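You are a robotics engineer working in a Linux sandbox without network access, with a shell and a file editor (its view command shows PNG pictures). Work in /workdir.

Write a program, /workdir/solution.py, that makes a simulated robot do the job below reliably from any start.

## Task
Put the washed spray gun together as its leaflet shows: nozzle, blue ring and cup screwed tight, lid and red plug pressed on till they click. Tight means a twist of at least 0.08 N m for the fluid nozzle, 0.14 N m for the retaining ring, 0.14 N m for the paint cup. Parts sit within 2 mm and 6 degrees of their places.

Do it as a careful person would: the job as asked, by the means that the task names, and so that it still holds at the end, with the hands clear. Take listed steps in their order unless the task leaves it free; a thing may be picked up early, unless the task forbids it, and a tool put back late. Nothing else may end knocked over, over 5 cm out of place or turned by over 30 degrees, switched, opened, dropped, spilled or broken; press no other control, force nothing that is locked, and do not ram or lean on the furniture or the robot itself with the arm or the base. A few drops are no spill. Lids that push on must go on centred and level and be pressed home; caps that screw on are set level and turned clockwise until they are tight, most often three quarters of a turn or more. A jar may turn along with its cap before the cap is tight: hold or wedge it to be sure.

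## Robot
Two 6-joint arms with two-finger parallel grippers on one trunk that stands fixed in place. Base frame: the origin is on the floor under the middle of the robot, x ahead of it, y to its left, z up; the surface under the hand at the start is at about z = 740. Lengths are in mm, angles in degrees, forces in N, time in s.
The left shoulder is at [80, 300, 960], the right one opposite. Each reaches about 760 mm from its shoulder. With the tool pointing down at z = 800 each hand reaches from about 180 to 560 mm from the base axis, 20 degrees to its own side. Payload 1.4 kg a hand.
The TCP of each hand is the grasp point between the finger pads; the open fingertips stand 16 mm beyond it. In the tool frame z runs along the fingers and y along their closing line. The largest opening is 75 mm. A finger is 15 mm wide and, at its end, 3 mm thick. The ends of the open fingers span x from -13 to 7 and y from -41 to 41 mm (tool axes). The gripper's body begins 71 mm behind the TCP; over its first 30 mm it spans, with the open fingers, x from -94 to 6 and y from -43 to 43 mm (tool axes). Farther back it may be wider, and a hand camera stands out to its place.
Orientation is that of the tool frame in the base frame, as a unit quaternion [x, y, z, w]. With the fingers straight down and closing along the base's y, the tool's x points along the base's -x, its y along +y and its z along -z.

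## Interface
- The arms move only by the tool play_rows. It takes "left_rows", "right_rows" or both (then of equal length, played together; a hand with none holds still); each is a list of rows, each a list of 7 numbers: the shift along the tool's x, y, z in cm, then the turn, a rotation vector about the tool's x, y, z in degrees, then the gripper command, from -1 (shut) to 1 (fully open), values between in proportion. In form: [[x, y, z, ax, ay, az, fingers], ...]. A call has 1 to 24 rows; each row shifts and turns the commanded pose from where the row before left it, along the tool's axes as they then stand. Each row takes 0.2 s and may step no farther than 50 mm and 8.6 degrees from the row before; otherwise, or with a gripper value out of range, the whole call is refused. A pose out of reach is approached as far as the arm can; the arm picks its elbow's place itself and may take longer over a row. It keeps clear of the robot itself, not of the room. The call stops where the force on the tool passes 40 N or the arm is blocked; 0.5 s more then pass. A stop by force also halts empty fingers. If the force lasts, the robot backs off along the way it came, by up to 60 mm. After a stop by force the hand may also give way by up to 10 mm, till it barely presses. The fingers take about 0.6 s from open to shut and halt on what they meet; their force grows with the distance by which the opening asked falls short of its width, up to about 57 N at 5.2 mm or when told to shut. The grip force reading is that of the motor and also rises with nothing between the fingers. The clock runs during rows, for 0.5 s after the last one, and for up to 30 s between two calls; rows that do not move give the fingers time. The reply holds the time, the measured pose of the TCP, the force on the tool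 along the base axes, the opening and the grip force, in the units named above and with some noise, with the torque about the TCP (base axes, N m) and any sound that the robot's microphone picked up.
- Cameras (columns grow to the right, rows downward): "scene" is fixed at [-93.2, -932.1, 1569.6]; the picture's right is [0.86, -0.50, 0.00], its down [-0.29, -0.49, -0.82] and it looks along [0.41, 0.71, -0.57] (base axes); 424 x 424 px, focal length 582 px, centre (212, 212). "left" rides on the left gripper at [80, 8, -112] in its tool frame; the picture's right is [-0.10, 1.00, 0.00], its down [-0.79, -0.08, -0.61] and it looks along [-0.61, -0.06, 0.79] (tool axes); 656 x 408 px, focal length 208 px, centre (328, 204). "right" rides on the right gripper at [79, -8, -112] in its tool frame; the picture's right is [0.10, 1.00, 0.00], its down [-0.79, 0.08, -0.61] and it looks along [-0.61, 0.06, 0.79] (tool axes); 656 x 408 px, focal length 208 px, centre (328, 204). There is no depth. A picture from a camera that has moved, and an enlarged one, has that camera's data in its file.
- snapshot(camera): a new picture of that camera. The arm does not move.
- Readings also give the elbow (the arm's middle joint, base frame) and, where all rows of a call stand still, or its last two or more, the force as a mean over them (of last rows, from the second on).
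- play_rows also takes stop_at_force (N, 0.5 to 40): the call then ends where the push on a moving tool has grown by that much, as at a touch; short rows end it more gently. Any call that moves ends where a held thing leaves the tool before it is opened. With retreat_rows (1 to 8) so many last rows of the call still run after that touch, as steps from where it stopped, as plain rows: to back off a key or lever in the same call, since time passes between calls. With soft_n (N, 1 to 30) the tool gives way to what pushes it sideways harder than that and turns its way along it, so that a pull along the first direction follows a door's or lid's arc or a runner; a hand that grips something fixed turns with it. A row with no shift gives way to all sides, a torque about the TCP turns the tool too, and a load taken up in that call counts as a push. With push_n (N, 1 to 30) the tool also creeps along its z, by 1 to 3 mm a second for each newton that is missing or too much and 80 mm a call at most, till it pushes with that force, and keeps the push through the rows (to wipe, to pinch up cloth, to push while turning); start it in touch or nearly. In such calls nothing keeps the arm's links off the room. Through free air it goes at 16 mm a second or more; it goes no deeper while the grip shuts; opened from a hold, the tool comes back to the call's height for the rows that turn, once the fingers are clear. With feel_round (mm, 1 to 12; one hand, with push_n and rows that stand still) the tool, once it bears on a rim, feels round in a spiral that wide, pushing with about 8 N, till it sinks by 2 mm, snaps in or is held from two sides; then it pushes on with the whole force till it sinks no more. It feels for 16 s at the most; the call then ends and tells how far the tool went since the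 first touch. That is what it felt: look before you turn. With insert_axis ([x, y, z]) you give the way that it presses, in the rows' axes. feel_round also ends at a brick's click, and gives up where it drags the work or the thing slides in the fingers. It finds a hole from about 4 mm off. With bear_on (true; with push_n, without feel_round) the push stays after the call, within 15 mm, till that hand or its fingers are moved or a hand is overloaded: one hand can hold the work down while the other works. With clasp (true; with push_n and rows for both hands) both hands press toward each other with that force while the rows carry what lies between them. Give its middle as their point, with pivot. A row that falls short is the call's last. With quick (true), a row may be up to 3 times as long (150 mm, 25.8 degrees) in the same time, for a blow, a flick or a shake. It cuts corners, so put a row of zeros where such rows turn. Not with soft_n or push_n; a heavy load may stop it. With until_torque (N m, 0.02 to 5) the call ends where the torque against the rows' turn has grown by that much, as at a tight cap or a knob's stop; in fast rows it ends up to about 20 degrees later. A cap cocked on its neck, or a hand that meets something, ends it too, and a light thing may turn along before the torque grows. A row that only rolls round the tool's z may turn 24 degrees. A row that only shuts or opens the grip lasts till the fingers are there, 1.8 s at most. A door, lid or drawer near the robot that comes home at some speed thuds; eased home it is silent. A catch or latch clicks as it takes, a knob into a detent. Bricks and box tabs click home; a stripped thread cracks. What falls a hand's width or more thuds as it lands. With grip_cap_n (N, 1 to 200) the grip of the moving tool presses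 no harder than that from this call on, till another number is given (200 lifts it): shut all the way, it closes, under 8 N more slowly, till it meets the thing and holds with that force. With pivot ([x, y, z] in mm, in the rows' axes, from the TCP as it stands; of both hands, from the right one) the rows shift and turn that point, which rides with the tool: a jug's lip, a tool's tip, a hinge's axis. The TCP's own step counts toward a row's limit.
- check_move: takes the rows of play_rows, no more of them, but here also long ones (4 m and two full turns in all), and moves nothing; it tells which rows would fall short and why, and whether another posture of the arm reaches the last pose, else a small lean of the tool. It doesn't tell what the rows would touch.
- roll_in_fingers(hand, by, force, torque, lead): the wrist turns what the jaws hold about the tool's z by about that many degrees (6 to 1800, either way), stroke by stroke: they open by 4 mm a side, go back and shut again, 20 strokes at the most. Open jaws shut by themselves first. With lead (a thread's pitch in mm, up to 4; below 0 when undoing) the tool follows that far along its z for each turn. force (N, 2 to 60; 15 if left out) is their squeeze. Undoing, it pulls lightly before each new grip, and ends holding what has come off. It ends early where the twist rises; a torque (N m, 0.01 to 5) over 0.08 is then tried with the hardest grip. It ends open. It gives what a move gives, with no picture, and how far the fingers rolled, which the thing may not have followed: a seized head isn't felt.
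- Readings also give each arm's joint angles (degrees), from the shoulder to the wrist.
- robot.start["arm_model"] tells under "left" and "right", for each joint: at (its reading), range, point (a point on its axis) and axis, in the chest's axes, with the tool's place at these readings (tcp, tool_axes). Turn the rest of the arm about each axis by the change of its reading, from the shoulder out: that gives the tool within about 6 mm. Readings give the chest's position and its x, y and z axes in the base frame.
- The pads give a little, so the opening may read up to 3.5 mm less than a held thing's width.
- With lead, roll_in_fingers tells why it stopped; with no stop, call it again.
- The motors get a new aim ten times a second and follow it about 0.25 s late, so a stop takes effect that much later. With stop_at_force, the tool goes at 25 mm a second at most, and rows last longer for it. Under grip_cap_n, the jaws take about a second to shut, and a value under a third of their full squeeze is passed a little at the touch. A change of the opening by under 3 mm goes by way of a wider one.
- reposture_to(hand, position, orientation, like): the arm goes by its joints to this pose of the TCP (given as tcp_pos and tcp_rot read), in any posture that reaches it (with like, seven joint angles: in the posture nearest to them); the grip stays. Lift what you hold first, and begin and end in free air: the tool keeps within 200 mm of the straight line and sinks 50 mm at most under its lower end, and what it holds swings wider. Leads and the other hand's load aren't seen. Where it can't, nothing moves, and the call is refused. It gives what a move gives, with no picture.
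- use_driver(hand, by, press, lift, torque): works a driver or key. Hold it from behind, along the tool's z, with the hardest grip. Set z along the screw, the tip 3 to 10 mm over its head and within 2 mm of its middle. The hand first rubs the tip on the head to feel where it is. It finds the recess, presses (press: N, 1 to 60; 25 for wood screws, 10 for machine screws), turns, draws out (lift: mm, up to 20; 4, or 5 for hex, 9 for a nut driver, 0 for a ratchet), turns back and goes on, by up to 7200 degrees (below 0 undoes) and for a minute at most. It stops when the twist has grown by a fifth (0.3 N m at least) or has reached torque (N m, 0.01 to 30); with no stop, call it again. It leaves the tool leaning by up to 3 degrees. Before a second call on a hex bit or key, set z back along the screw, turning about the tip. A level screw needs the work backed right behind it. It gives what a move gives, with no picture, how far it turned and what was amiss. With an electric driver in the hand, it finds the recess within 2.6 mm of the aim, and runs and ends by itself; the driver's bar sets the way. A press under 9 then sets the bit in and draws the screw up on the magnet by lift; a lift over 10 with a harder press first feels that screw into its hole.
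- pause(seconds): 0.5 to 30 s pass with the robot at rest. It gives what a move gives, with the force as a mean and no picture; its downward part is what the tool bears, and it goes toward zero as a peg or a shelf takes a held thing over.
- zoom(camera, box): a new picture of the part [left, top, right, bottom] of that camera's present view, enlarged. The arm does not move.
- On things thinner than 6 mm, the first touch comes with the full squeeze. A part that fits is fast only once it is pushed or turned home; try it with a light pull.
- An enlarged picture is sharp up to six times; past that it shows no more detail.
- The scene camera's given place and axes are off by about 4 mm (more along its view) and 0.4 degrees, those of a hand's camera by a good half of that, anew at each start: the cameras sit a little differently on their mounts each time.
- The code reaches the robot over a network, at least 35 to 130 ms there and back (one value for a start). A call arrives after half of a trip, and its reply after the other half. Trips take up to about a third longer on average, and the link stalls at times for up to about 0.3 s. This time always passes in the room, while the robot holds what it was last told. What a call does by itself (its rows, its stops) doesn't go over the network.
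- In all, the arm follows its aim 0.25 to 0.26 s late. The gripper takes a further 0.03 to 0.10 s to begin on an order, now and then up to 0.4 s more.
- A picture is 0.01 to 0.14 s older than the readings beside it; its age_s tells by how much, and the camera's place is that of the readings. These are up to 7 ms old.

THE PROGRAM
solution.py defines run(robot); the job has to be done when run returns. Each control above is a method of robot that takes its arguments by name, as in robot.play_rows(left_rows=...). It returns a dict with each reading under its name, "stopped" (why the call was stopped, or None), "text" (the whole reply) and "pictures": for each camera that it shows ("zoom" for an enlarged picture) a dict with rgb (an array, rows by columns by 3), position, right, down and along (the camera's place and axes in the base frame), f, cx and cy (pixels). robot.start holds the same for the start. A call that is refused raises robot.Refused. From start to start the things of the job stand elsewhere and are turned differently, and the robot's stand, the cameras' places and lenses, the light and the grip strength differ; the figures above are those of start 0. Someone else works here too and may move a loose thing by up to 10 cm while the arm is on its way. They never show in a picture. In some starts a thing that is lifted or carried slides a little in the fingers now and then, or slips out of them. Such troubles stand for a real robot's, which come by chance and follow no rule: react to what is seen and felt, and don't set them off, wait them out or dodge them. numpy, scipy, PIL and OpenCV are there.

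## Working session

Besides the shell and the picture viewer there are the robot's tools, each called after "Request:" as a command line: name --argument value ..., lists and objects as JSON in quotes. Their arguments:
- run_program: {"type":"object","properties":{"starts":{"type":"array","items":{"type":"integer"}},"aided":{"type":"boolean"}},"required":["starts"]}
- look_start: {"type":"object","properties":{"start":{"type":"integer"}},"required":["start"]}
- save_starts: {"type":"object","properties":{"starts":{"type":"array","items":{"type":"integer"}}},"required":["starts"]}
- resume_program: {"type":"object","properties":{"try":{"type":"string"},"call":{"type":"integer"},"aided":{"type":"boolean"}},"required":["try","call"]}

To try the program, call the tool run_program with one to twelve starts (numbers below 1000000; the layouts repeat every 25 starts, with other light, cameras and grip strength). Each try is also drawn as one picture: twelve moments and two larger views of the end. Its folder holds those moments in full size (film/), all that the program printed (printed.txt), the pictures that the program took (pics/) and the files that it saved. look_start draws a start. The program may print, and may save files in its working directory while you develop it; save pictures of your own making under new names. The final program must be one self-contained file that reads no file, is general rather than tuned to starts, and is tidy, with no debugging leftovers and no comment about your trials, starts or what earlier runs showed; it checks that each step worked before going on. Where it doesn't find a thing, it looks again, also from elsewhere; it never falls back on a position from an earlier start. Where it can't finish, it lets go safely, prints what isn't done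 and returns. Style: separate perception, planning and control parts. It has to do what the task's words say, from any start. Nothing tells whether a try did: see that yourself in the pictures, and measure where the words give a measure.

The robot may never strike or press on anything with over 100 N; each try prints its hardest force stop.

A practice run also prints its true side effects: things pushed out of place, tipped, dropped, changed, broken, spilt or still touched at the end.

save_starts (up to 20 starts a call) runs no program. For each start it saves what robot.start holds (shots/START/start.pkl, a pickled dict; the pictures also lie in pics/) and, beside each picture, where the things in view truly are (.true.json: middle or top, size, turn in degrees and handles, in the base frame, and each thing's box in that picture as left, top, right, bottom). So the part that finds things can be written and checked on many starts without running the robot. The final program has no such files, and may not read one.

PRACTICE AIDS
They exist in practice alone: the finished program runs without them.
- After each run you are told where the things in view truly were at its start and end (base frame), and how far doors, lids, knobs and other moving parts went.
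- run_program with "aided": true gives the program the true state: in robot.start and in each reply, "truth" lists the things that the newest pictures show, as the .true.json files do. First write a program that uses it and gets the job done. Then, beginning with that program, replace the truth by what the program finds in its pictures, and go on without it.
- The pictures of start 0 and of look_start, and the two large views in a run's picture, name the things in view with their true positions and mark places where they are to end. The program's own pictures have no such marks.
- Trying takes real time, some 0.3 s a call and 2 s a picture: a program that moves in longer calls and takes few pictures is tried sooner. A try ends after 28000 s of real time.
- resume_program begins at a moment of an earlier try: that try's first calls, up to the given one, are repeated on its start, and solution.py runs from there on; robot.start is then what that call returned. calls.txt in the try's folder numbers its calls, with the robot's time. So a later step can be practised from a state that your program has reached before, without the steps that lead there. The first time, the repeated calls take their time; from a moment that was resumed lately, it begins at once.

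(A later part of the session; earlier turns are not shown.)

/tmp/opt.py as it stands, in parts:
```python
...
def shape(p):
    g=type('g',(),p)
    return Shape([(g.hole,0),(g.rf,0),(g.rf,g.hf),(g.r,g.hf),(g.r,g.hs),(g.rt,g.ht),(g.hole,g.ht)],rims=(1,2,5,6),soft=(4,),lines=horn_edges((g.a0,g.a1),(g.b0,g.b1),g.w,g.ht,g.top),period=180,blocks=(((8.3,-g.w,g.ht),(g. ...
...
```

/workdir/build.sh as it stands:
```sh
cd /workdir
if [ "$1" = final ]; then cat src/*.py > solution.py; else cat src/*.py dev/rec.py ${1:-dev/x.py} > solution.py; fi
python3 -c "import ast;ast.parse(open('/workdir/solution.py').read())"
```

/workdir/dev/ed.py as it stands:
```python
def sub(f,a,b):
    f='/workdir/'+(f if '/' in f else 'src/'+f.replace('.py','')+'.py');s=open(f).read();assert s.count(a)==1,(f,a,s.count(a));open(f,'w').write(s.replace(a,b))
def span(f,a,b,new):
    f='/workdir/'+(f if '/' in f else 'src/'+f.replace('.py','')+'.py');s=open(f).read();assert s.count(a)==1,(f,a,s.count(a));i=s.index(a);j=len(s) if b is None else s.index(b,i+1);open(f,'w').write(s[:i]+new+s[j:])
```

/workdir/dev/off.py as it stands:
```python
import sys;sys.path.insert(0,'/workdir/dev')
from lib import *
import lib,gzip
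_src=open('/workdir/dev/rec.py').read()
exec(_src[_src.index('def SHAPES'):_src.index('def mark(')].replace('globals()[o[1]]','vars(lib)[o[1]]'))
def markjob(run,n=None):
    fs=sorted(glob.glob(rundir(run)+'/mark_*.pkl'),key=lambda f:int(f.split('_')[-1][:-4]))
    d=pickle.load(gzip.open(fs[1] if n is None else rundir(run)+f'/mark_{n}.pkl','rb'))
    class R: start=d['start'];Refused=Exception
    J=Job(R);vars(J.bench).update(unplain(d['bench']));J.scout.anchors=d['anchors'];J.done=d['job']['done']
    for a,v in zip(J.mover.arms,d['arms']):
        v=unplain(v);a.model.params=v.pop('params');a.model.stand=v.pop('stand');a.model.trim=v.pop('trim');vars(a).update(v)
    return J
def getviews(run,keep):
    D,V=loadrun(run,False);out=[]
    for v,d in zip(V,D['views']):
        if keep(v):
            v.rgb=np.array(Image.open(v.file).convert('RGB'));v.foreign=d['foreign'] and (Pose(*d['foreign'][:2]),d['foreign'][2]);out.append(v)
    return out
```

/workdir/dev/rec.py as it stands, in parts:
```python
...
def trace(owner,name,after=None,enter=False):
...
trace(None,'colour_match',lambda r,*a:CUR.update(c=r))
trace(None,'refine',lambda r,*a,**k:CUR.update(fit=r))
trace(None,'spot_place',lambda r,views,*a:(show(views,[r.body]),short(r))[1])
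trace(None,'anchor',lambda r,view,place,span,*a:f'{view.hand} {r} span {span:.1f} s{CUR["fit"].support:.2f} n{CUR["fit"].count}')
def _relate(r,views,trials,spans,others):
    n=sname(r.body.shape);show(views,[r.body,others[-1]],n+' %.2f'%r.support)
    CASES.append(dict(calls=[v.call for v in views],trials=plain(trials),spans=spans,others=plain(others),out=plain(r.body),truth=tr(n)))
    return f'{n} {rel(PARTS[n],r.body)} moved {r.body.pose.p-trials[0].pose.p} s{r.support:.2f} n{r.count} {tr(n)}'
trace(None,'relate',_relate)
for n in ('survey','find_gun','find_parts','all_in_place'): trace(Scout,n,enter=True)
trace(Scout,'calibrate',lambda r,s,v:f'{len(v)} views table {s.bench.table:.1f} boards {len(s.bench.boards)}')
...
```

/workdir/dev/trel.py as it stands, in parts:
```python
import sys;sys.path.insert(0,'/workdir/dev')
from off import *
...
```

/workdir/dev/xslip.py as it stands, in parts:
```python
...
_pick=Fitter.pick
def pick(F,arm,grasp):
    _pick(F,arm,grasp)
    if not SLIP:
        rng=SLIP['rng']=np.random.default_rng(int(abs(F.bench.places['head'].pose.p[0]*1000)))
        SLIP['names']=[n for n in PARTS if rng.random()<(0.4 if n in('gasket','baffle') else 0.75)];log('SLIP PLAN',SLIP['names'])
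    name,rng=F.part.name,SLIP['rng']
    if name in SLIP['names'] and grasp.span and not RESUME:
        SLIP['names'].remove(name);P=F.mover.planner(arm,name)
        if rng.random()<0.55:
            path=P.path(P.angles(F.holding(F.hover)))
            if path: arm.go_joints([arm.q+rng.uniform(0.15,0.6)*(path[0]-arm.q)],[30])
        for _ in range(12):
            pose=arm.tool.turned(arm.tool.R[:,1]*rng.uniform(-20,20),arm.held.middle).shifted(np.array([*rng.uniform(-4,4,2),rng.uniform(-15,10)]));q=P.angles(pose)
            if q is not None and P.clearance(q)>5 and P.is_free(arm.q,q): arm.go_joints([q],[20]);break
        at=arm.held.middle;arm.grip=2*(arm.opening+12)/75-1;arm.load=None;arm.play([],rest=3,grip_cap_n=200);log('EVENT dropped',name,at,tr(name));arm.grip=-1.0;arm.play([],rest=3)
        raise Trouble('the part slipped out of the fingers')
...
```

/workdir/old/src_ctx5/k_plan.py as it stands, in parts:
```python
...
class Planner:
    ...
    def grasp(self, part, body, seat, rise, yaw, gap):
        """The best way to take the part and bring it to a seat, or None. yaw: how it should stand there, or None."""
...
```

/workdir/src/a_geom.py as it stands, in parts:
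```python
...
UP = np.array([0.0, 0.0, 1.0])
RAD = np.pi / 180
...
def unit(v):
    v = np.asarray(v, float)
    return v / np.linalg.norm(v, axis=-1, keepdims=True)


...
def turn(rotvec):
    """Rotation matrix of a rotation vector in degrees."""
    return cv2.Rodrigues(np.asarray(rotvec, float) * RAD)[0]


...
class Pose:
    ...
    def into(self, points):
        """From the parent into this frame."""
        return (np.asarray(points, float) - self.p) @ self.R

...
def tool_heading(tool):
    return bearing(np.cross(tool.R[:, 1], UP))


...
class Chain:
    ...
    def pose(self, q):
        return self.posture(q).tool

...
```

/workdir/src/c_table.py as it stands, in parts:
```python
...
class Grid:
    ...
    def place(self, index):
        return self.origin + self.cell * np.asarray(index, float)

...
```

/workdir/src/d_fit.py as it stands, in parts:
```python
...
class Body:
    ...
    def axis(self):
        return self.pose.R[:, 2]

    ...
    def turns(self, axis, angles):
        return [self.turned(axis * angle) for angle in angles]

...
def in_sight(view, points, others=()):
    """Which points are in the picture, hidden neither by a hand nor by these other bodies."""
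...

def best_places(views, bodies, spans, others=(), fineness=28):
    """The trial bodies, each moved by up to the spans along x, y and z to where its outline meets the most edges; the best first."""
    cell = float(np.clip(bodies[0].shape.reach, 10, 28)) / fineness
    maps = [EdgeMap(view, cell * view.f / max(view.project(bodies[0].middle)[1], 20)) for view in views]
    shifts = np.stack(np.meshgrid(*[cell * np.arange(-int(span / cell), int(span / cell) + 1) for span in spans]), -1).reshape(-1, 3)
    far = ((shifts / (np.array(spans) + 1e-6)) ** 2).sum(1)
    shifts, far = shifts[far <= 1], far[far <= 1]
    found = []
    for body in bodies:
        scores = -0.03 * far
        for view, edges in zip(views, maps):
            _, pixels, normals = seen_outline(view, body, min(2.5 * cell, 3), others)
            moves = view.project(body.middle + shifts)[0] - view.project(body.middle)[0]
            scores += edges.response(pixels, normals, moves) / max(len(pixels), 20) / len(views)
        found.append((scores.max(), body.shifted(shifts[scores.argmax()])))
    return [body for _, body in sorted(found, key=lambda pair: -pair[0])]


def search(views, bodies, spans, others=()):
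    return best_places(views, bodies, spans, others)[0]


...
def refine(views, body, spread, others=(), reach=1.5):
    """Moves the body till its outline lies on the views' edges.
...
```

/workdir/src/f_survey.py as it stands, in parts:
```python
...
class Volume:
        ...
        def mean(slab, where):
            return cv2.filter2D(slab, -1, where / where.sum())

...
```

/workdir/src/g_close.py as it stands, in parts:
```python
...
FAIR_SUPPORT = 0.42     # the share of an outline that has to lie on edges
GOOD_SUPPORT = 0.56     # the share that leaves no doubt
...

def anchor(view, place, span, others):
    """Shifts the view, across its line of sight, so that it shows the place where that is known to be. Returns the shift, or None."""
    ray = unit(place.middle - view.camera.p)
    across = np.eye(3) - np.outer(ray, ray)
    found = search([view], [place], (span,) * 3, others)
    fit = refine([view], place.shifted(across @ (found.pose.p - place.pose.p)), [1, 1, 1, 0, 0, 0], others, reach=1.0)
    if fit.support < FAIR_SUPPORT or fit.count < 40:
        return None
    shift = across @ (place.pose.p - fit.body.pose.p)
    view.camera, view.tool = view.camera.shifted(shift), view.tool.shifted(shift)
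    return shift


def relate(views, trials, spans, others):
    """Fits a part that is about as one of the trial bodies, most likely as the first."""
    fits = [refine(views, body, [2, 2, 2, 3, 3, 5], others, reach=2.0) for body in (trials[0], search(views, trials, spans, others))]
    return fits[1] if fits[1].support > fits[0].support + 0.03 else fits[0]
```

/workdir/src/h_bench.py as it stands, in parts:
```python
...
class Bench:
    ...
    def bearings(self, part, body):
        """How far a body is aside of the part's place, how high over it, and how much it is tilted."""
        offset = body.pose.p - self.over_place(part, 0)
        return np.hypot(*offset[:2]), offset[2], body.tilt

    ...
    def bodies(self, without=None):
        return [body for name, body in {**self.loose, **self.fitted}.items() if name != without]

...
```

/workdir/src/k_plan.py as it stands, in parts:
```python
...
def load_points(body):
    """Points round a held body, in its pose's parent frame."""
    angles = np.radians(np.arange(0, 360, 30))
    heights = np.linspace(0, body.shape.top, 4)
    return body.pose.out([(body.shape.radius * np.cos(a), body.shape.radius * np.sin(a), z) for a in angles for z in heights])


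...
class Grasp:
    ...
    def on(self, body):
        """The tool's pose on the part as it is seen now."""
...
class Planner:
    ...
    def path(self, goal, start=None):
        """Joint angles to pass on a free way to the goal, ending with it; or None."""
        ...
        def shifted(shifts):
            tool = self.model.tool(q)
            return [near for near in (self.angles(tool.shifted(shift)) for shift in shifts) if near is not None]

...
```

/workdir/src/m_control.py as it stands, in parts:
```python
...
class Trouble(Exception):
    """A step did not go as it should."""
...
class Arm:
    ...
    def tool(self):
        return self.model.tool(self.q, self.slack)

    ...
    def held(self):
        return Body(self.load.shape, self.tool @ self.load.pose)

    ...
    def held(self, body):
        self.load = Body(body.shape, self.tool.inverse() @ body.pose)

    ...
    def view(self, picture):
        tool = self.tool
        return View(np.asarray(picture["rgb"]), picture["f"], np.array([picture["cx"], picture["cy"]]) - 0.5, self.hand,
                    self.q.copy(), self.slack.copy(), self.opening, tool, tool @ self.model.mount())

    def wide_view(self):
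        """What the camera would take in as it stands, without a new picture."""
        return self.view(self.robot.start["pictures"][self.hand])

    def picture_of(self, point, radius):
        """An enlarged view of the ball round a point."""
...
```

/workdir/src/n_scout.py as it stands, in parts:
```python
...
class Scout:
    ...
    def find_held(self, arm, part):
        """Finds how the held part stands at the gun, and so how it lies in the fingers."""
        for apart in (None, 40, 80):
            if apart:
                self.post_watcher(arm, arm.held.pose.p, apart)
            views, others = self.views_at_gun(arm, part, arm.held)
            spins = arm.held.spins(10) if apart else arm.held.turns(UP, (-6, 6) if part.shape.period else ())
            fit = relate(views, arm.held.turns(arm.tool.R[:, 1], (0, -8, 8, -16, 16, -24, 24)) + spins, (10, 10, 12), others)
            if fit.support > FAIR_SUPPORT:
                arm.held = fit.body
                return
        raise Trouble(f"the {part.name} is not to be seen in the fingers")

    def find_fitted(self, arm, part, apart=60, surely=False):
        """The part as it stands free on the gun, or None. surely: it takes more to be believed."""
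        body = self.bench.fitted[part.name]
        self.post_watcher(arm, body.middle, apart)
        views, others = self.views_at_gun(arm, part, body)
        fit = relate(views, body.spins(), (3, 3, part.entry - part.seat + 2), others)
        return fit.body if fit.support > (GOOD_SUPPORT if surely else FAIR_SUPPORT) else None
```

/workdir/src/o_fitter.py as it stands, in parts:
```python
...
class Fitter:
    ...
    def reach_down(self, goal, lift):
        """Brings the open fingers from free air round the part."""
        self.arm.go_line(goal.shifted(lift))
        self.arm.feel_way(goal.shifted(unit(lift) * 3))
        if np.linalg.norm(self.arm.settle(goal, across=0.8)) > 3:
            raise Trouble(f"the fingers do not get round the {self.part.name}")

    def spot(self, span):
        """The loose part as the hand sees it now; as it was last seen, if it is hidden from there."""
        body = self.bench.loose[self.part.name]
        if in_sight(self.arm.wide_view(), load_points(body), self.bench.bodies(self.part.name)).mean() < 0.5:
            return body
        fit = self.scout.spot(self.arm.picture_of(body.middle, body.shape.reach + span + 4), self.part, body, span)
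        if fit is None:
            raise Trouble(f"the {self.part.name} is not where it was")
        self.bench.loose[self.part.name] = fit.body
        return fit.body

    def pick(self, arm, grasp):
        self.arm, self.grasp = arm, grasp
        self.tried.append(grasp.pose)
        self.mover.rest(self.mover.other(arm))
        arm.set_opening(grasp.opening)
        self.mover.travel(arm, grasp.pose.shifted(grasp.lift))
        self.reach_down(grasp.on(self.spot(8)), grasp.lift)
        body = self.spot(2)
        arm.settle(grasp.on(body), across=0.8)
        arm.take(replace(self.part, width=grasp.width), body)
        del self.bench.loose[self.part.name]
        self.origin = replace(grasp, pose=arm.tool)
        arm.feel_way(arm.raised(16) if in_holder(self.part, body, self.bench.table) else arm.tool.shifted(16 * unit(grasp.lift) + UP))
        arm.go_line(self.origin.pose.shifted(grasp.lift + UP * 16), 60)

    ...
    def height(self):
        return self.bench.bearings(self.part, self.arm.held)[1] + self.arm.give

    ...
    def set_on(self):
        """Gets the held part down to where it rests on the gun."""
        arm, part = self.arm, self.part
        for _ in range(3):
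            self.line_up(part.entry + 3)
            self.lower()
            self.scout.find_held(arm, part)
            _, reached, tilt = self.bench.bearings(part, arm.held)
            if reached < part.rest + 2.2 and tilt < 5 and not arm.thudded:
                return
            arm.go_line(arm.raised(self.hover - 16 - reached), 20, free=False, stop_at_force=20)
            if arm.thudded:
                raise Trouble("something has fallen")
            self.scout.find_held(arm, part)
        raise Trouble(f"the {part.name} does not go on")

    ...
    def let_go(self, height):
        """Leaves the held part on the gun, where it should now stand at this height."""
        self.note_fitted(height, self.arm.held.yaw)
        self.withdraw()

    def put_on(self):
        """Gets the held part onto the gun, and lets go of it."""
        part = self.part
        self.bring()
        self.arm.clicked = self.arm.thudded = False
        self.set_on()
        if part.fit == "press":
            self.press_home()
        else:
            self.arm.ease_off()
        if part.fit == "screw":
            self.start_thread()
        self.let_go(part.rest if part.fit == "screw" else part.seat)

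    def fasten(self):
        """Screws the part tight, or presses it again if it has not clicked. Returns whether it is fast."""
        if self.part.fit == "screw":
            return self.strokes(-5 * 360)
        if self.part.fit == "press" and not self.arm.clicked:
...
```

```bash
cd /workdir && cat src/k_plan.py
```

```text
# =====================================================================================
# Planning: what is in the way
# =====================================================================================

@dataclass
class Obstacle:
    """A box, or with `round` a cylinder about its z, grown by `pad`."""
    pose: Pose
    half: tuple
    pad: float = 0.0
    round: bool = False


def rod(a, b, radius):
    along = unit(np.subtract(b, a) + 1e-6)
    across = unit(np.cross(along, [0.6, 0.48, 0.64]))
    axes = np.array([across, np.cross(along, across), along]).T
    return Obstacle(Pose(np.add(a, b) / 2, axes), (0, 0, np.linalg.norm(np.subtract(b, a)) / 2), radius)


def drum(frame, radius, low, high):
    return Obstacle(frame @ upright([0, 0, (low + high) / 2]), (radius, radius, (high - low) / 2), round=True)


def block(frame, x, y, z):
    return Obstacle(frame @ upright(np.mean([x, y, z], axis=1)), np.ptp([x, y, z], axis=1) / 2)


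class Room:
    """A set of obstacles that tells the distance to the nearest."""

    def __init__(self, obstacles):
        self.places = np.array([o.pose.p for o in obstacles])[:, None]
        self.axes = np.array([o.pose.R for o in obstacles])
        self.halves = np.array([o.half for o in obstacles], float)[:, None]
        self.pads = np.array([o.pad for o in obstacles])[:, None]
        self.round = np.array([o.round for o in obstacles])

    def distance(self, points):
        local = np.abs((points - self.places) @ self.axes)
        local[self.round, :, 0] = np.hypot(local[self.round, :, 0], local[self.round, :, 1])
        local[self.round, :, 1] = 0
        beyond = local - self.halves
        return (np.linalg.norm(np.maximum(beyond, 0), axis=2) + np.minimum(beyond.max(2), 0) - self.pads).min(0)


def gun_obstacles(gun):
    """gun: the frame at the top of the head, with x toward the handle."""
    aside, height = INLET_FROM_HEAD
    inlet = gun @ upright([-aside, 0, height])
    handle = gun @ Pose(np.array([71.5, 0, -112.5]), turn([0, 14.4, 0]))
    rods = [((128, 0, -125), (148, 0, -130), 8), ((15, 0, -52), (92, 0, -65), 10), ((-15, 0, -76), (-aside, 0, -76), 11),
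            ((0, -28, -103), (0, 28, -103), 11)]
    return ([drum(gun, 7, -21, 0), drum(gun, 18, -145, -20.7), drum(inlet, 7, -13, 0), drum(inlet, 11, -35, -12),
             block(handle, (-59, 59), (-12, 12), (-16, 16)),
             block(gun, (50, 90), (-28, 28), (-181, -96)), block(gun, (-32, 112), (-42, 42), (-181, -174))]
            + [rod(gun.out(a), gun.out(b), radius) for a, b, radius in rods])


def body_obstacle(body):
    return drum(body.pose, body.shape.radius, body.shape.bottom, body.shape.top)


CAMERA_BALL = (np.array([75.0, 0.0, -121.0]), 25.0)


def arm_obstacles(arm, q):
    """One arm as it stands in the way of the other, with the berth that the robot keeps between them."""
    tool, joints = arm.model.tool(q), arm.model.joints(q)
    wide = arm.opening / 2
    solids = [rod(joints[1], joints[2], 50), rod(joints[2], joints[3], 45), rod(joints[3], joints[4], 42),
              rod(joints[4], tool.out([-44, 0, -110]), 42), block(tool, (-94, 8), (-wide - 40, wide + 40), (-101, -50)),
              block(tool, (-60, 7), (-wide - 25, wide + 25), (-50, -20)), block(tool, (-25, 7), (-wide - 10, wide + 10), (-20, 16)),
              rod(tool.out([0, 0, -120]), tool.out(CAMERA_BALL[0]), CAMERA_BALL[1] + 8)]
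    return [replace(solid, pad=solid.pad + 25) for solid in solids]


def strung(a, b, count):
    return np.linspace(np.array(a, float), np.array(b, float), count)


def finger_points(opening):
    """Points on the edges of the fingers, in the tool frame."""
    edges = [strung(a, b, 5) for solid in hand_solids(opening)[:4] for a, b in zip(solid[:4], solid[4:])]
    return np.vstack(edges)


def root_points(opening):
    """Points all over the backs of the fingers, where these grow thick, in the tool frame."""
    backs = [strung(strung(solid[2], solid[3], 6), strung(solid[6], solid[7], 6), 9)[2:] for solid in hand_solids(opening)[2:4]]
    return np.reshape(backs, (-1, 3))


def bulk_balls(model, q):
    """Balls that cover the arm and the hand, but for the fingers."""
    tool, joints = model.tool(q), model.joints(q)
    plate = [(x, y, -85) for x in (-80, -44, -8) for y in (-31, 0, 31)]
    groups = [(tool.out(plate), 22), (tool.out(strung((10, 0, -120), (60, 0, -120), 3)), 18), (tool.out([CAMERA_BALL[0]]), CAMERA_BALL[1]),
              (strung(tool.out([-44, 0, -120]), joints[4], 3), 40), (strung(joints[4], joints[3], 3), 42), (strung(joints[3], joints[2], 7), 45)]
    return np.vstack([g for g, _ in groups]), np.concatenate([np.full(len(g), radius) for g, radius in groups])


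def load_points(body):
    """Points round a held body, in its pose's parent frame."""
    angles = np.radians(np.arange(0, 360, 30))
    heights = np.linspace(0, body.shape.top, 4)
    return body.pose.out([(body.shape.radius * np.cos(a), body.shape.radius * np.sin(a), z) for a in angles for z in heights])


# =====================================================================================
# Planning: grasps, viewpoints and paths
# =====================================================================================

FINGER_GAP = 6.0        # between each open finger and the part, where there is room
LEANS = range(5, 56, 5)


@dataclass
class Grasp:
    body: Body          # the part, as it was seen
    pose: Pose          # of the tool on it
    width: float
    opening: float
    lift: np.ndarray    # the way from there into free air
    put: float = 0.0    # the hand's heading at the gun
    span: tuple = ()    # the headings that it can have there; none if the grasp only serves to move the part

    def on(self, body):
        """The tool's pose on the part as it is seen now."""
        if body.lies:
            twist = wrap(bearing(body.axis) - bearing(self.body.axis)) * (not body.on_head)
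        else:
            twist = wrap(body.yaw - self.body.yaw, 60) * (body.shape.period == 60)
        return self.pose.turned(UP * twist, self.body.middle).shifted(body.middle - self.body.middle)


def grasp_pose(part, foot, heading, lean):
    """The tool's pose that holds the upright part, whose lowest point is at foot, between the fingertips."""
    axes = tool_axes(heading, lean)
    short = np.interp(lean, (12, 37, 60, 85), (5, 0, 0, -5))
    return Pose(foot + part.pinch * UP - short * level_way(heading) - axes @ FINGER_CORNER, axes)


def kept_over(floor, pose):
    """The tool's pose, raised as far as its fingers need to clear the floor."""
    return pose.shifted(UP * max(floor + 1 - pose.out(finger_points(0))[:, 2].min(), 0))


def fitting_holds(part, body, facing, lean):
    """Poses of the tool in which it holds the part so that this stands upright when the hand has that lean."""
    if body.lies:
        headings = [bearing(body.axis)]
    else:
        headings = facing + (wrap(body.yaw - facing, 60) + np.array([-60, 0, 60]) if part.by_flats else np.arange(-110, 111, 10))
    poses = [grasp_pose(part, body.pose.p, heading, lean).turned(swing(UP, body.axis), body.pose.p) for heading in headings]
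    return [kept_over(body.lowest, pose) for pose in poses] if body.lies else poses


def moving_holds(part, body, facing):
    """Further holds that serve to move the part, each as: the tool's pose, the width that the fingers shut to, what more they need, a cost.

    The fingers may stop short of the middle of a part, and take a lying one by its ends, or askew and turn it as they shut.
    """
    if not body.lies:
        high, width = replace(part, pinch=part.highest_pinch), 2 * part.shape.radius if part.by_flats else part.width
        return [(grasp_pose(high, body.pose.p - short * width * level_way(heading), heading, lean).turned(swing(UP, body.axis), body.pose.p), width, 0, 10 * short)
                for lean in (0, 15, 30, 40, 45, 50, 53, 56, 58) for heading in facing + np.arange(-110, 111, 10) for short in (0, 0.07, 0.14, 0.2)]
    length, waist = part.shape.top, body.pose.out([0, 0, part.pinch + 3])
    if body.on_head:
        ways = [(heading, waist, part.width, 0, 0) for heading in facing + np.arange(-100, 101, 20)]
    else:
        ways = [(bearing(body.axis) + way + askew, waist, part.width, 20 * np.tan(abs(askew) * RAD), abs(askew) / 12)
                for way in (0, 180) for askew in (0, -13, 13, -26, 26, -39, 39)]
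        ways += [(bearing(body.axis) + way, body.middle, length, 0, 1) for way in (90, -90) if length < 60]
    holds = []
    for (heading, point, width, more, cost), lean in itertools.product(ways, (-42, -34, *range(-20, 31, 10), 37, 43, 50)):
        axes = tool_axes(heading, lean)
        holds.append((kept_over(body.lowest, Pose(point - axes @ [0, 0, 11], axes)), width, more, cost + 3 * (body.on_head and lean > -30)))
    return holds


def free_spots(bench, name, shoulder):
    """Places on the table with room round them for a hand and the named part, the handiest first."""
    spots = np.array([(x, y, bench.table + 5) for x in range(350, 601, 30) for y in range(-360, 361, 30)])
    room = Room(bench.things(name)).distance(spots)
    merit = np.minimum(room, 80) - 0.2 * np.abs(np.linalg.norm((spots - shoulder)[:, :2], axis=1) - 400)
    return [spots[n] - 5 * UP for n in np.argsort(-merit) if room[n] > 40][:6]


class Planner:
    """Judges the poses of one arm among obstacles."""
    BERTH = 16.0        # kept on the way

    def __init__(self, arm, obstacles, tried=()):
        self.arm, self.model, self.room = arm, arm.model, Room(obstacles)
        self.shoulder, self.opening, self.load = arm.chain.shoulder, arm.opening, arm.load
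        self.tried = tried      # poses of the tool in grasps that came to nothing

    def angles(self, pose):
        """Joint angles for a pose, or None."""
        facing = self.facing(pose.p)
        q = self.model.motor_angles(pose, np.array([-facing, 25, 90, 30, 90, 0.6 * wrap(tool_heading(pose) - facing)]))
        return q if q is not None and self.arm.chain.margin(q) > 3 and self.model.bend(q) > 32 else None

    def clearances(self, q, opening, load=None, graze=0.0):
        """How far the fingers, with what they hold, and the rest of the arm stay from everything.

        The ends of the fingers count as `graze` higher than they are, where they are meant to come near what is below.
        """
        tool = self.model.tool(q)
        tips = tool.out(finger_points(opening) if load is None else np.vstack([finger_points(opening), load_points(load)]))
        tips[:, 2] = np.maximum(tips[:, 2], tips[:, 2].min() + graze)
        centres, radii = bulk_balls(self.model, q)
        gaps = self.room.distance(np.vstack([tips, centres]))
        return gaps[:len(tips)].min(), (gaps[len(tips):] - radii).min()

    def clearance(self, q):
        return min(self.clearances(q, self.opening, self.load))

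    def cost(self, pose, opening, tip_room=6.0):
        """Low for a pose well within reach and well clear; infinite for one that cannot be had."""
        q = self.angles(pose)
        if q is None:
            return np.inf
        tips, bulk = self.clearances(q, opening, graze=4.0)
        if tips < tip_room / 3 or bulk < 4:
            return np.inf
        tight = [1 - self.arm.chain.margin(q) / 20, 1 - (self.model.bend(q) - 32) / 30, 1 - tips / tip_room, 1 - bulk / 25]
        return float((np.maximum(tight, 0) ** 2).sum())

    def facing(self, point):
        return bearing(point - self.shoulder)

    def is_free(self, start, goal):
        """Whether the straight way between two postures keeps its berth, or near its ends what they have."""
        tools = [self.arm.chain.pose(q) for q in (start, goal)]
        length = np.linalg.norm(tools[1].p - tools[0].p) + 3 * np.abs(goal - start).max()
        first, last = (min(gap, 0.7 * gap) for gap in map(self.clearance, (start, goal)))
        return all(self.clearance(start + t * (goal - start)) >= min(self.BERTH, first + 0.06 * t * length, last + 0.06 * (1 - t) * length)
                   for t in np.linspace(0, 1, int(length / 20) + 3)[1:-1])

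    def path(self, goal, start=None):
        """Joint angles to pass on a free way to the goal, ending with it; or None."""
        ends = [self.arm.q if start is None else start, goal]
        if any(end is None for end in ends) or self.clearance(goal) < 1:
            return None
        if self.is_free(*ends):
            return [goal]
        stops = np.array(ends + [self.rest_angles()] + [q for end in ends for q in self.retreats(end)])
        lengths = np.abs(stops[:, None] - stops).max(2) + 5
        is_free = functools.lru_cache(None)(lambda a, b: self.is_free(stops[a], stops[b]))
        while (onward := dijkstra(lengths, indices=1, return_predecessors=True)[1])[0] >= 0:
            way = [0]
            while way[-1] != 1:
                way.append(onward[way[-1]])
            blocked = next((leg for leg in zip(way, way[1:]) if not is_free(*sorted(leg))), None)
            if blocked is None:
                return list(stops[way[1:]])
            lengths[blocked] = lengths[blocked[::-1]] = np.inf
        return None

    def retreats(self, q):
        """Postures that lead away from this one: small steps toward more room while it is tight, then free air above and around."""
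        def shifted(shifts):
            tool = self.model.tool(q)
            return [near for near in (self.angles(tool.shifted(shift)) for shift in shifts) if near is not None]

        def merit(near):
            return min(self.clearance(near), 2 * self.BERTH) + 0.1 * self.model.tool(near).p[2]
        steps, facing = [], self.facing(self.model.tool(q).p)
        while self.clearance(q) < self.BERTH + 4 and len(steps) < 8:
            around = [UP * up + level_way(way) * 12 for up in (0, 20) for way in range(0, 360, 45)] + [20 * UP]
            best = max((near for near in shifted(around) if self.is_free(q, near)), key=merit, default=q)
            if merit(best) < merit(q) + 0.5:
                break
            steps.append(q := best)
        backs = [0 * UP] + [-far * level_way(facing + aside) for far, aside in ((25, 0), (70, 0), (130, 0), (70, 50), (70, -50), (70, 90), (70, -90))]
        shifts = [UP * up + back for up in (20, 55, 110, 180, 260) for back in backs]
        return steps + [far for far in shifted(shifts) if self.clearance(far) > self.BERTH]

    def paces(self, path):
        """How far the tool may go in a row on each leg of a path; the arm cuts corners, so less where it is tight."""
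        gaps = np.array([self.clearance(q) for q in [self.arm.q] + path])
        return np.clip(2.5 * np.minimum(gaps[1:], gaps[:-1]), 15, 40)

    def leads_out(self, grasp):
        """Whether there is a free way between this grasp and the open, even with the part between the open fingers."""
        loaded = copy.copy(self)
        loaded.opening, loaded.load = grasp.opening, Body(grasp.body.shape, grasp.pose.inverse() @ grasp.body.pose)
        return loaded.path(self.rest_angles(), self.angles(grasp.pose.shifted(grasp.lift))) is not None

    def rest_angles(self):
        side = SIDE[self.arm.hand]
        return self.angles(Pose(np.array([300, side * 340, 1000.0]), tool_axes(side * 5, 30)))

    def blockage(self, eye, body):
        """Zero where the eye has a free sight of the body; it grows as obstacles come between."""
        way = unit(eye - body.middle)
        line = strung(body.middle + way * (body.shape.reach + 20), eye - way * 50, 20)
        return max(0.0, 1 - self.room.distance(line).min() / min(body.shape.radius + 6, 20))

    def viewpoint(self, point, headings, elevations, distances, dislike):
        """Joint angles from which the camera sees the point below its fingers, or None. dislike: a cost for each place of the camera."""
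        best, best_cost = None, np.inf
        for heading, elevation, distance in itertools.product(headings, elevations, distances):
            eye = point - distance * (level_way(heading) * np.cos(elevation * RAD) - UP * np.sin(elevation * RAD))
            for below in (22, 32, 12):
                cost = dislike(eye) + distance / 500 + abs(below - 22) / 100
                if cost < best_cost:
                    axes = tool_axes(heading, 52.4 - elevation + below)
                    pose = Pose(eye - axes @ self.model.mount().p, axes)
                    cost += self.cost(pose, self.opening, tip_room=40)
                    if cost < best_cost:
                        best, best_cost = pose, cost
        return None if best is None else self.angles(best)

    def turning_span(self, part, foot, lean, rise):
        """The widest run of headings in which the hand can hold the part at this place and rise from it, and the cost of each."""
        headings = self.facing(foot) + np.arange(-70, 71, 10)
        poses = [grasp_pose(part, foot, heading, lean) for heading in headings]
        costs = np.array([np.inf if self.angles(pose.shifted(rise * UP)) is None else self.cost(pose, part.width + 2 * FINGER_GAP) for pose in poses])
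        runs = [list(run) for good, run in itertools.groupby(range(len(costs)), lambda n: costs[n] < 0.45) if good]
        run = max(runs, key=len, default=[])
        return headings[run], costs[run]

    def best_turning(self, part, foot, rise):
        """The lean at which the hand can turn the part farthest at this place, and the lowest and highest heading; or None."""
        spans = [(lean, self.turning_span(part, foot, lean, rise)[0]) for lean in LEANS]
        lean, span = max(spans, key=lambda pair: min(len(pair[1]), 14) - abs(pair[0] - 28) / 15)
        return (lean, span[0], span[-1]) if len(span) > 3 else None

    def approach(self, body, pose, width, gap, more=0.0):
        """The cost of taking the body in this pose and lifting it clear, and the grasp; or None."""
        opening, heading = width + more + 2 * gap, tool_heading(pose)
        cost = self.cost(pose, opening, gap) + (wrap(heading - self.facing(pose.p)) / 200) ** 2
        rise, back = 2 * body.middle[2] - body.lowest + 25 - pose.out(FINGER_CORNER)[2], -level_way(heading)
        lifts = [rise * UP, rise * (UP + 0.6 * back), 18 * UP + (body.shape.radius + 35) * back]
        for rank, lift in enumerate(lifts if np.isfinite(cost) else ()):
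            worst = max(self.cost(pose.shifted(lift * share), opening, gap) for share in (0.25, 0.5, 1))
            if np.isfinite(worst):
                cost += min(self.blockage(pose.out(self.model.mount().p) + lift / 2, body), 1)
                cost += max(1 - self.room.distance(pose.out(root_points(opening))).min() / 12, 0) ** 2
                cost += sum(0.4 for other in self.tried if np.linalg.norm(rotvec(other.R @ pose.R.T)) < 15)
                return cost + worst / 2 + 0.15 * rank ** 2, Grasp(body, pose, width, opening, lift)
        return None

    def best_first(self, takes):
        """Of these (cost, grasp), the best few that the hand can get to."""
        return filter(self.leads_out, [grasp for _, grasp in sorted(takes, key=lambda take: take[0])[:8]])

    def fitting_grasp(self, part, body, seat, rise, yaw, gap):
        """The best way to take the part and bring it to a seat, or None. yaw: how it should stand there, or None."""
        found = []
        for lean in range(50, 96, 5) if body.lies else LEANS:
            takes = [self.approach(body, pose, part.width, gap) for pose in fitting_holds(part, body, self.facing(body.middle), lean)]
            span, costs = self.turning_span(part, seat, lean, rise) if any(takes) else ((), ())
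            if len(span) < (3 if part.fit == "screw" else 1):
                continue
            middle = (span[0] + span[-1]) / 2
            for cost, grasp in filter(None, takes):
                wanted = middle if yaw is None or body.lies else middle + wrap(tool_heading(grasp.pose) + yaw - body.yaw - middle, 180)
                put = float(np.clip(wanted, span[0], span[-1]))
                cost += ((lean - 30) / 50) ** 2 + np.interp(put, span, costs)
                cost += ((put - middle) / 70) ** 2 + (put != wanted) + max(0, 1 - np.ptp(span) / 70)
                found.append((cost, replace(grasp, put=put, span=(span[0], span[-1]))))
        return next(self.best_first(found), None)

    def moving_grasps(self, part, body, gap):
        """The ways to take the part that only serve to move it, the best first."""
        return self.best_first([(take[0] + cost, take[1]) for pose, width, more, cost in moving_holds(part, body, self.facing(body.middle))
                                if (take := self.approach(body, pose, width, gap, more))])

    def new_places(self, grasp, spots):
        """The same grasp at those of these spots where the hand can leave the part. One on its head is laid on its side, if it can be."""
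        body, pose, ahead = grasp.body, grasp.pose, level_way(tool_heading(grasp.pose))
        if body.on_head and pose.R[:, 2] @ ahead < -0.5:
            body, pose = body.turned(swing(body.axis, ahead)), pose.turned(swing(body.axis, ahead), body.middle)
        heading = bearing(body.axis) if body.lies and not body.on_head else tool_heading(pose)
        lowest = body.lowest + pose.p[2] - kept_over(body.lowest, pose).p[2]
        for spot, aside in itertools.product(spots, (0, 40, -40, 80, -80, 105, -105)):
            twist, shift = UP * wrap(self.facing(spot) + aside - heading), spot - [*body.middle[:2], lowest]
            if take := self.approach(body.turned(twist).shifted(shift), pose.turned(twist, body.middle).shifted(shift), grasp.width, FINGER_GAP):
                yield take[1]
```

```bash
cd /workdir && cp -r src old/src_ctx9a && cat > /tmp/e1.py <<'EOF'
import sys; sys.path.insert(0,'/workdir/dev')
from ed import *
sub('d_fit','''def best_places(views, bodies, spans, others=(), fineness=28):
    """The trial bodies, each moved by up to the spans along x, y and z to where its outline meets the most edges; the best first."""
''','''def best_places(views, bodies, spans, others=(), fineness=28, heading=0.0):
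    """The trial bodies, each moved to where its outline meets the most edges; the best first.

    spans: how far they may move along the heading, across it and in height.
    """
''')
sub('d_fit','''    shifts, far = shifts[far <= 1], far[far <= 1]
''','''    shifts, far = shifts[far <= 1] @ turn(UP * heading).T, far[far <= 1]
''')
sub('d_fit','''def search(views, bodies, spans, others=()):
    return best_places(views, bodies, spans, others)[0]
''','''def search(views, bodies, spans, others=(), heading=0.0):
    return best_places(views, bodies, spans, others, heading=heading)[0]
''')
span('g_close','def anchor(view','    if fit.support < FAIR_SUPPORT or fit.count < 40:','''def anchor(view, place, span, others):
    """Shifts the view, across its line of sight, so that it shows the place where that is known to be. Returns the shift, or None.

    span: how far the view is likely to be off; a fit from farther away has to be clearly better.
    """
    ray = unit(place.middle - view.camera.p)
    across = np.eye(3) - np.outer(ray, ray)
    shifts = [across @ (search([view], [place], (reach,) * 3, others).pose.p - place.pose.p) for reach in (span, 11)]
    near, far = (refine([view], place.shifted(shift), [1, 1, 1, 0, 0, 0], others, reach=1.0) for shift in shifts)
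    fit = far if far.support > near.support + 0.1 else near
''')
span('g_close','def relate(views',None,'''def relate(views, trials, spans, others, heading=0.0):
    """Fits a part that is about as one of the trial bodies, most likely as the first."""
    fits = [refine(views, body, [2, 2, 2, 3, 3, 5], others, reach=2.0) for body in (trials[0], search(views, trials, spans, others, heading))]
    return fits[1] if fits[1].support > fits[0].support + 0.03 else fits[0]


def between_fingers(tool, body):
    """Whether a body lies as the pads must have it: midway between them, and square to them."""
    return abs(tool.into(body.middle)[1]) < 3 and abs(body.axis @ tool.R[:, 1]) < np.sin(8 * RAD)
''')
sub('n_scout','''            fit = relate(views, arm.held.turns(arm.tool.R[:, 1], (0, -8, 8, -16, 16, -24, 24)) + spins, (10, 10, 12), others)
            if fit.support > FAIR_SUPPORT:
''','''            tips = arm.held.turns(arm.tool.R[:, 1], (0, -8, 8, -16, 16, -24, 24))
            fit = relate(views, tips + spins, (10, 3.5, 12), others, tool_heading(arm.tool))
            if fit.support > FAIR_SUPPORT and between_fingers(arm.tool, fit.body):
''')
sub('n_scout','''(GOOD_SUPPORT if surely else FAIR_SUPPORT)''','''(GOOD_SUPPORT if surely or part.flat else FAIR_SUPPORT)''')
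sub('o_fitter','''            _, reached, tilt = self.bench.bearings(part, arm.held)
            if reached < part.rest + 2.2 and tilt < 5 and not arm.thudded:
''','''            aside, reached, tilt = self.bench.bearings(part, arm.held)
            if aside < 3.5 and reached < part.rest + 2.2 and tilt < (20 if part.fit == "set" else 5) and not arm.thudded:
''')
sub('o_fitter','''        self.let_go(part.rest if part.fit == "screw" else part.seat)

''','''        self.let_go(part.rest if part.fit == "screw" else part.seat)
        if self.arm.thudded:
            self.at_gun = True
            raise Trouble("something has fallen")

''')
span('o_fitter','    def spot(self, span):','    def pick(','''    def spot(self, span):
        """The loose part as the hand sees it now, or None; as it was last seen, if it is hidden from there."""
        body = self.bench.loose[self.part.name]
        if in_sight(self.arm.wide_view(), load_points(body), self.bench.bodies(self.part.name)).mean() < 0.5:
            return body
        fit = self.scout.spot(self.arm.picture_of(body.middle, body.shape.reach + span + 4), self.part, body, span)
        if fit:
            self.bench.loose[self.part.name] = fit.body
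        return fit and fit.body

''')
sub('o_fitter','''        self.reach_down(grasp.on(self.spot(8)), grasp.lift)
        body = self.spot(2)
''','''        body = self.spot(8)
        if body is None:
            raise Trouble(f"the {self.part.name} is not where it was")
        self.reach_down(grasp.on(body), grasp.lift)
        body = self.spot(2) or body
''')
sub('dev/rec.py','def _relate(r,views,trials,spans,others):','def _relate(r,views,trials,spans,others,heading=0.0):')
sub('dev/rec.py',"trace(None,'relate',_relate)","trace(None,'relate',_relate)\ntrace(None,'between_fingers',lambda r,tool,body:f'{r} y{tool.into(body.middle)[1]:.1f} roll{body.axis@tool.R[:,1]/RAD:.1f}')")
sub('dev/rec.py','''trace(None,'refine',lambda r,*a,**k:CUR.update(fit=r))''','''trace(None,'refine',lambda r,*a,**k:CUR.update(prev=CUR.get('fit'),fit=r))''')
sub('dev/rec.py','''span {span:.1f} s{CUR["fit"].support:.2f} n{CUR["fit"].count}')''','''span {span:.1f} s{CUR["prev"].support:.2f} n{CUR["prev"].count} far {CUR["fit"].support:.2f}'+' FAR'*(CUR["fit"].support>CUR["prev"].support+0.1))''')
EOF
python3 /tmp/e1.py && sh build.sh && grep -n "TROUBLE\|!!\|EVENT" runs/053_start201/log.txt | head -30; cat dev/summ.py; cat dev/trel.py
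```

```text
128: 204  EVENT dropped nozzle [504.81 222.78 803.39] 
129: 205  !! TROUBLE nozzle the part slipped out of the fingers
273: 464  EVENT dropped ring [601.62 232.1  806.55] 
274: 465  !! TROUBLE ring the part slipped out of the fingers
404: 715  EVENT dropped cup [ 502.8  -209.77  906.81] 
405: 716  !! TROUBLE cup the part slipped out of the fingers
437: 789   !! pick the cup is not where it was
438: 789  !! TROUBLE cup the cup is not where it was
472: 866   !! lay_down there is no free way
473: 866  !! TROUBLE cup there is no free way
476: 867   !! lay_down there is no free way
477: 867  !! recover there is no free way
480: 867   !! bring there is no free way
481: 867  !! TROUBLE cup there is no free way
484: 868   !! lay_down there is no free way
485: 868  !! recover there is no free way
487: 873 EVENT GAVE UP cup
import sys,glob,re
for r in sorted(glob.glob(f'/workdir/runs/{int(sys.argv[1]):03d}_*'),key=lambda r:int(re.findall(r'\d+',r)[-1])):
    try: L=open(r+'/log.txt').read().split('\n')
    except Exception: print(r,'no log');continue
    print('==',r.split('/')[-1],[l for l in L if ' END ' in l][-1:][0][:18] if any(' END ' in l for l in L) else 'no end')
    for l in L:
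        if re.search(r'TROUBLE|EVENT|Error|>> (?!stopped in row \d+ \(\w+ hand\): the torque|heard: snap)',l): print('   ',re.sub(' +',' ',l)[:150])
import sys;sys.path.insert(0,'/workdir/dev')
from off import *
import re,collections
Y=collections.defaultdict(list);S=collections.defaultdict(list);T=collections.defaultdict(list)
for rd in sorted(glob.glob('/workdir/runs/04[4-5]_*')+glob.glob('/workdir/runs/05[23]_*')):
    D=pickle.load(open(rd+'/log.pkl','rb'));V={v['call']:v for v in D['views']};tag=rd.split('/')[-1].replace('start','')
    L=open(rd+'/log.txt').read().split('\n');sup={int(l[:4]):(float(re.search(r' s([\d.]+) n',l)[1]),L[i+1]) for i,l in enumerate(L) if 'relate:' in l}
    for c in D['cases']:
        b=unplain(c['out']);name=c['out'][2]['shape'][1];v=V[c['calls'][0]];s,nxt=sup[c['calls'][1]]
        if c['spans'][0]==10: Y[name].append((Pose(*v['tool']).into(b.middle)[1],s,tag,c['calls'][0],np.degrees(np.arcsin(b.axis@v['tool'][1][:,1]))))
        elif 'is_seated: True' in nxt: S[name].append((s,tag,c['calls'][0]))
        if c['spans'][0]==10 and 'set_on:' in nxt: T[name].append((b.tilt,tag))
for n in PARTS:
    y=np.array([x[0] for x in Y[n]]);r=np.array([x[4] for x in Y[n]]);print(n,'y',np.percentile(y,[1,10,50,90,99]).round(1),'roll',np.percentile(r,[1,10,50,90,99]).round(1),'held sup',np.percentile([x[1] for x in Y[n]],[2,10,50]).round(2),[(round(x[0],1),x[1],x[2],x[3]) for x in Y[n] if abs(x[0])>2.5][:6])
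    print('    seated',np.percentile([x[0] for x in S[n]],[0,10,50,90]).round(2),sorted(S[n])[:3],'tilt',np.round(sorted(t for t,_ in T[n])[-4:],1))
```

```bash
cd /workdir && sed -n 425,490p runs/053_start201/log.txt | cut -c1-260; python3 dev/trel.py 2>&1 | cut -c1-250
```

```text
 781   find_parts: clutter [ 513 -447  570   69   30] [249 420  16  19   9] [452 141  52  52   8] [491 367  31  64  18] [591 448 252  60  30] [497 298  30  54  18] [ 537 -271  133   79   22] [603 369  28  61  18] [608 298  31  64  18] [ 617 -226   43   52   12
 781  way_to_gun: None
 781  way_to_gun: None
 781  way_to_gun: None
 781  way_to_gun: None
 781  way_to_gun: None
 781  way_to_gun: None
 781  way_to_gun: None
 781  way_to_move: [right Grasp(cup[ 515.89 -185.19  759.93] y32.3 t90.1 take -58 lean -20 open 62.0 lift [ 0.    0.   52.35] put 0 span []) Grasp(cup[371.   -96.95 759.56] y29.7 t90.1 take -60 lean -20 open 62.0 lift [ 0.    0.   52.35] put 0 span [])]
 781  pick right Grasp(cup[ 515.89 -185.19  759.93] y32.3 t90.1 take -58 lean -20 open 62.0 lift [ 0.    0.   52.35] put 0 span [])
 784   spot_part: cup right guess [ 515.89 -185.19  759.93] -> [-0.04  2.87  0.11] y33 s0.66 n311 c0.53 
 789   spot_part: cup right guess [ 515.85 -182.32  760.04] -> NONE (Fit(cup[ 517.15 -184.82  760.85] y35.3 t91.5 s0.38 n332) c0.53) 
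 789   !! pick the cup is not where it was
 789  !! TROUBLE cup the cup is not where it was
 789 recover _ 1
 792 == mark cup call 792 t 1411.0 cpu 279
 792 MOUNT cup 2
 792  survey 2
 844   find_parts _
 845    aim_camera: right True heading 17 dist 241
 846    spot_part: strainer right guess [ 327.35 -219.36  733.6 ] -> [-0.02 -0.19  0.2 ] y0 s0.81 n470 c0.82 
 847    aim_camera: right True heading 8 dist 240
 848    spot_part: plug right guess [ 615.4  -226.91  740.57] -> [ 0.23  0.82 -0.56] y-0 s0.72 n220 c0.91 
 849    aim_camera: right True heading -7 dist 244
 850    spot_part: lid right guess [ 356.88 -335.92  734.16] -> [-0.17  0.49  0.04] y0 s0.81 n537 c0.90 
 850    guesses: cup:497/-146,444/-85,766/-364,748/475,325/-305,451/403,499/-160
 851    aim_camera: right True heading 19 dist 278
 852    spot_part: cup right guess [ 497.67 -146.2   742.48] -> NONE (Fit(cup[ 492.69 -150.92  741.21] y0.0 t0.5 s0.29 n480) c0.90) 
 852    spot_part: cup right guess [ 497.67 -146.2   734.48] -> NONE (Fit(cup[ 496.83 -148.1   735.46] y0.0 t0.0 s0.31 n550) c0.90) 
 853    aim_camera: right True heading 60 dist 240
 854    spot_part: cup right guess [ 497.67 -146.2   742.48] -> NONE (Fit(cup[ 482.77 -127.62  742.87] y-0.0 t1.6 s0.30 n275) c0.90) 
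 854    spot_part: cup right guess [ 497.67 -146.2   734.48] -> NONE (Fit(cup[ 495.23 -145.05  734.94] y0.0 t0.0 s0.28 n535) c0.90) 
 854    spot_fallen: cup [ 497.67 -146.2   734.48] Fit(cup[ 515.47 -186.1   760.33] y31.8 t90.5 s0.66 n441.5) h122 
 854   find_parts: clutter [ 513 -447  570   69   30] [249 420  16  19   9] [261 163  13  19   6] [452 139  49  52   8] [492 368  65  33  18] [591 448 252  60  30] [498 300  28  55  18] [ 537 -273  136   79   22] [605 369  28  64  18] [608 298  31  64  18] [ 6
 854  way_to_gun: None
 854  way_to_gun: None
 854  way_to_gun: None
 854  way_to_gun: None
 854  way_to_gun: None
 854  way_to_gun: [right Grasp(cup[334.83 -50.3  760.21] y-158.8 t90.5 take -69 lean -35 open 62.0 lift [ 0.    0.   50.38] put 36 span [-19.  91.])]
 854  way_to_move: [right Grasp(cup[ 515.47 -186.1   760.33] y31.8 t90.5 take -71 lean -34 open 66.61736382251127 lift [ 0.    0.   50.64] put 0 span []) Grasp(cup[334.83 -50.3  760.21] y-158.8 t90.5 take 98 lean -34 open 62.0 lift [ 0.    0.   50.64] put 0 sp
 854  pick right Grasp(cup[ 515.47 -186.1   760.33] y31.8 t90.5 take -71 lean -34 open 66.61736382251127 lift [ 0.    0.   50.64] put 0 span [])
 858   spot_part: cup right guess [ 515.47 -186.1   760.33] -> [ 1.22  1.52 -0.41] y33 s0.68 n250 c0.69 
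 863   spot_part: cup right guess [ 516.69 -184.58  759.92] -> [ 0.11 -0.25  0.53] y33 s0.63 n256 c0.69 
 864   take: op48.0 F[-1.1  0.1  0.6]
 866  pick: None [ 54.31 -44.22 -44.36] tilt [-30.78  48.23] F[ 3.5  1.1 -9.1] T-0.03 op48.0 
 866  lay_down Grasp(cup[334.83 -50.3  760.21] y-158.8 t90.5 take 98 lean -34 open 62.0 lift [ 0.    0.   50.64] put 0 span [])
 866   !! lay_down there is no free way
 866  !! TROUBLE cup there is no free way
 866 recover _ False
 867  lay_down Grasp(cup[ 515.47 -186.1   760.33] y31.8 t90.5 take -71 lean -34 open 66.61736382251127 lift [ 0.    0.   50.64] put 0 span [])
 867   !! lay_down there is no free way
 867  !! recover there is no free way
 867 MOUNT cup 3
 867  bring
 867   !! bring there is no free way
 867  !! TROUBLE cup there is no free way
 867 recover _ 1
 868  lay_down Grasp(cup[ 515.47 -186.1   760.33] y31.8 t90.5 take -71 lean -34 open 66.61736382251127 lift [ 0.    0.   50.64] put 0 span [])
 868   !! lay_down there is no free way
 868  !! recover there is no free way
 868 abandon
 873 EVENT GAVE UP cup
 875 aim_camera: right True heading 20 dist 244
 875 is_seated
 877  aim_camera: left True heading -41 dist 328
gasket y [-2.1 -0.5  0.1  1.   7.6] roll [-5.5 -1.4 -0.   0.6  0.9] held sup [0.43 0.6  0.82] [(np.float64(-2.5), 0.5, '044_40', 134), (np.float64(5.4), 0.85, '053_215', 126), (np.float64(7.5), 0.8, '053_215', 138), (np.float64(5.8), 0.86, '053_215',
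    seated [0.49 0.73 0.8  0.85] [(0.49, '053_215', 236), (0.69, '052_113', 125), (0.7, '045_65', 138)] tilt [0.8 2.  2.4 3.2]
baffle y [-0.8 -0.4  0.   0.5  1.1] roll [-1.9 -0.5  0.   0.6  1. ] held sup [0.55 0.63 0.75] []
    seated [0.61 0.68 0.74 0.8 ] [(0.61, '044_43', 186), (0.61, '045_45', 187), (0.68, '045_65', 269)] tilt [1.2 1.2 1.2 3.2]
nozzle y [-0.8 -0.5  0.   0.6  1. ] roll [-1.4 -0.6 -0.   0.6  1.1] held sup [0.58 0.65 0.74] []
    seated [0.59 0.62 0.67 0.71] [(0.59, '044_23', 304), (0.59, '052_113', 282), (0.61, '052_118', 296)] tilt [1.2 1.3 1.7 2. ]
air cap y [-0.9 -0.3  0.2  0.7  1. ] roll [-0.5 -0.3  0.   0.6  1.2] held sup [0.48 0.53 0.63] []
    seated [0.49 0.56 0.62 0.69] [(0.49, '053_201', 442), (0.5, '052_113', 533), (0.52, '045_68', 337)] tilt [0.6 0.7 0.8 1.1]
ring y [-0.7 -0.4  0.2  0.9  2. ] roll [-0.5 -0.2  0.2  0.6  1. ] held sup [0.44 0.5  0.63] [(np.float64(2.6), 0.63, '045_68', 356)]
    seated [0.53 0.58 0.62 0.72] [(0.53, '044_43', 511), (0.55, '052_113', 530), (0.57, '052_112', 554)] tilt [0.8 1.8 2.7 3.1]
filter y [-0.8 -0.4  0.1  0.5  0.7] roll [-0.8 -0.4  0.1  0.7  1.1] held sup [0.56 0.62 0.73] []
    seated [0.52 0.59 0.68 0.76] [(0.52, '044_21', 506), (0.58, '045_68', 510), (0.58, '052_118', 540)] tilt [1.2 1.6 1.7 1.7]
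cup y [-0.4 -0.4  0.1  0.6  0.7] roll [-1.6 -1.1 -0.4  0.2  0.5] held sup [0.49 0.52 0.68] []
    seated [0.48 0.52 0.61 0.66] [(0.48, '045_68', 650), (0.51, '044_19', 660), (0.51, '044_21', 607)] tilt [0.5 0.5 0.5 0.6]
strainer y [-0.6 -0.4  0.1  0.7  1. ] roll [-0.4 -0.2  0.2  0.6  1.3] held sup [0.49 0.52 0.61] []
    seated [0.52 0.54 0.65 0.85] [(0.52, '044_19', 705), (0.52, '052_113', 726), (0.53, '044_22', 747)] tilt [0.5 0.5 0.6 0.8]
lid y [-0.6 -0.3  0.1  0.4  0.8] roll [-1.1 -0.1  0.2  0.7  1. ] held sup [0.5  0.53 0.62] []
    seated [0.51 0.55 0.62 0.72] [(0.51, '044_22', 794), (0.52, '052_122', 774), (0.54, '052_113', 769)] tilt [1.  1.  1.5 3.8]
plug y [-0.6 -0.4  0.1  0.6  0.8] roll [-1.3 -0.4 -0.1  0.7  1.6] held sup [0.51 0.53 0.63] []
    seated [0.49 0.51 0.58 0.66] [(0.49, '044_43', 814), (0.5, '045_68', 764), (0.5, '052_118', 853)] tilt [1.4 1.5 1.7 1.8]
```

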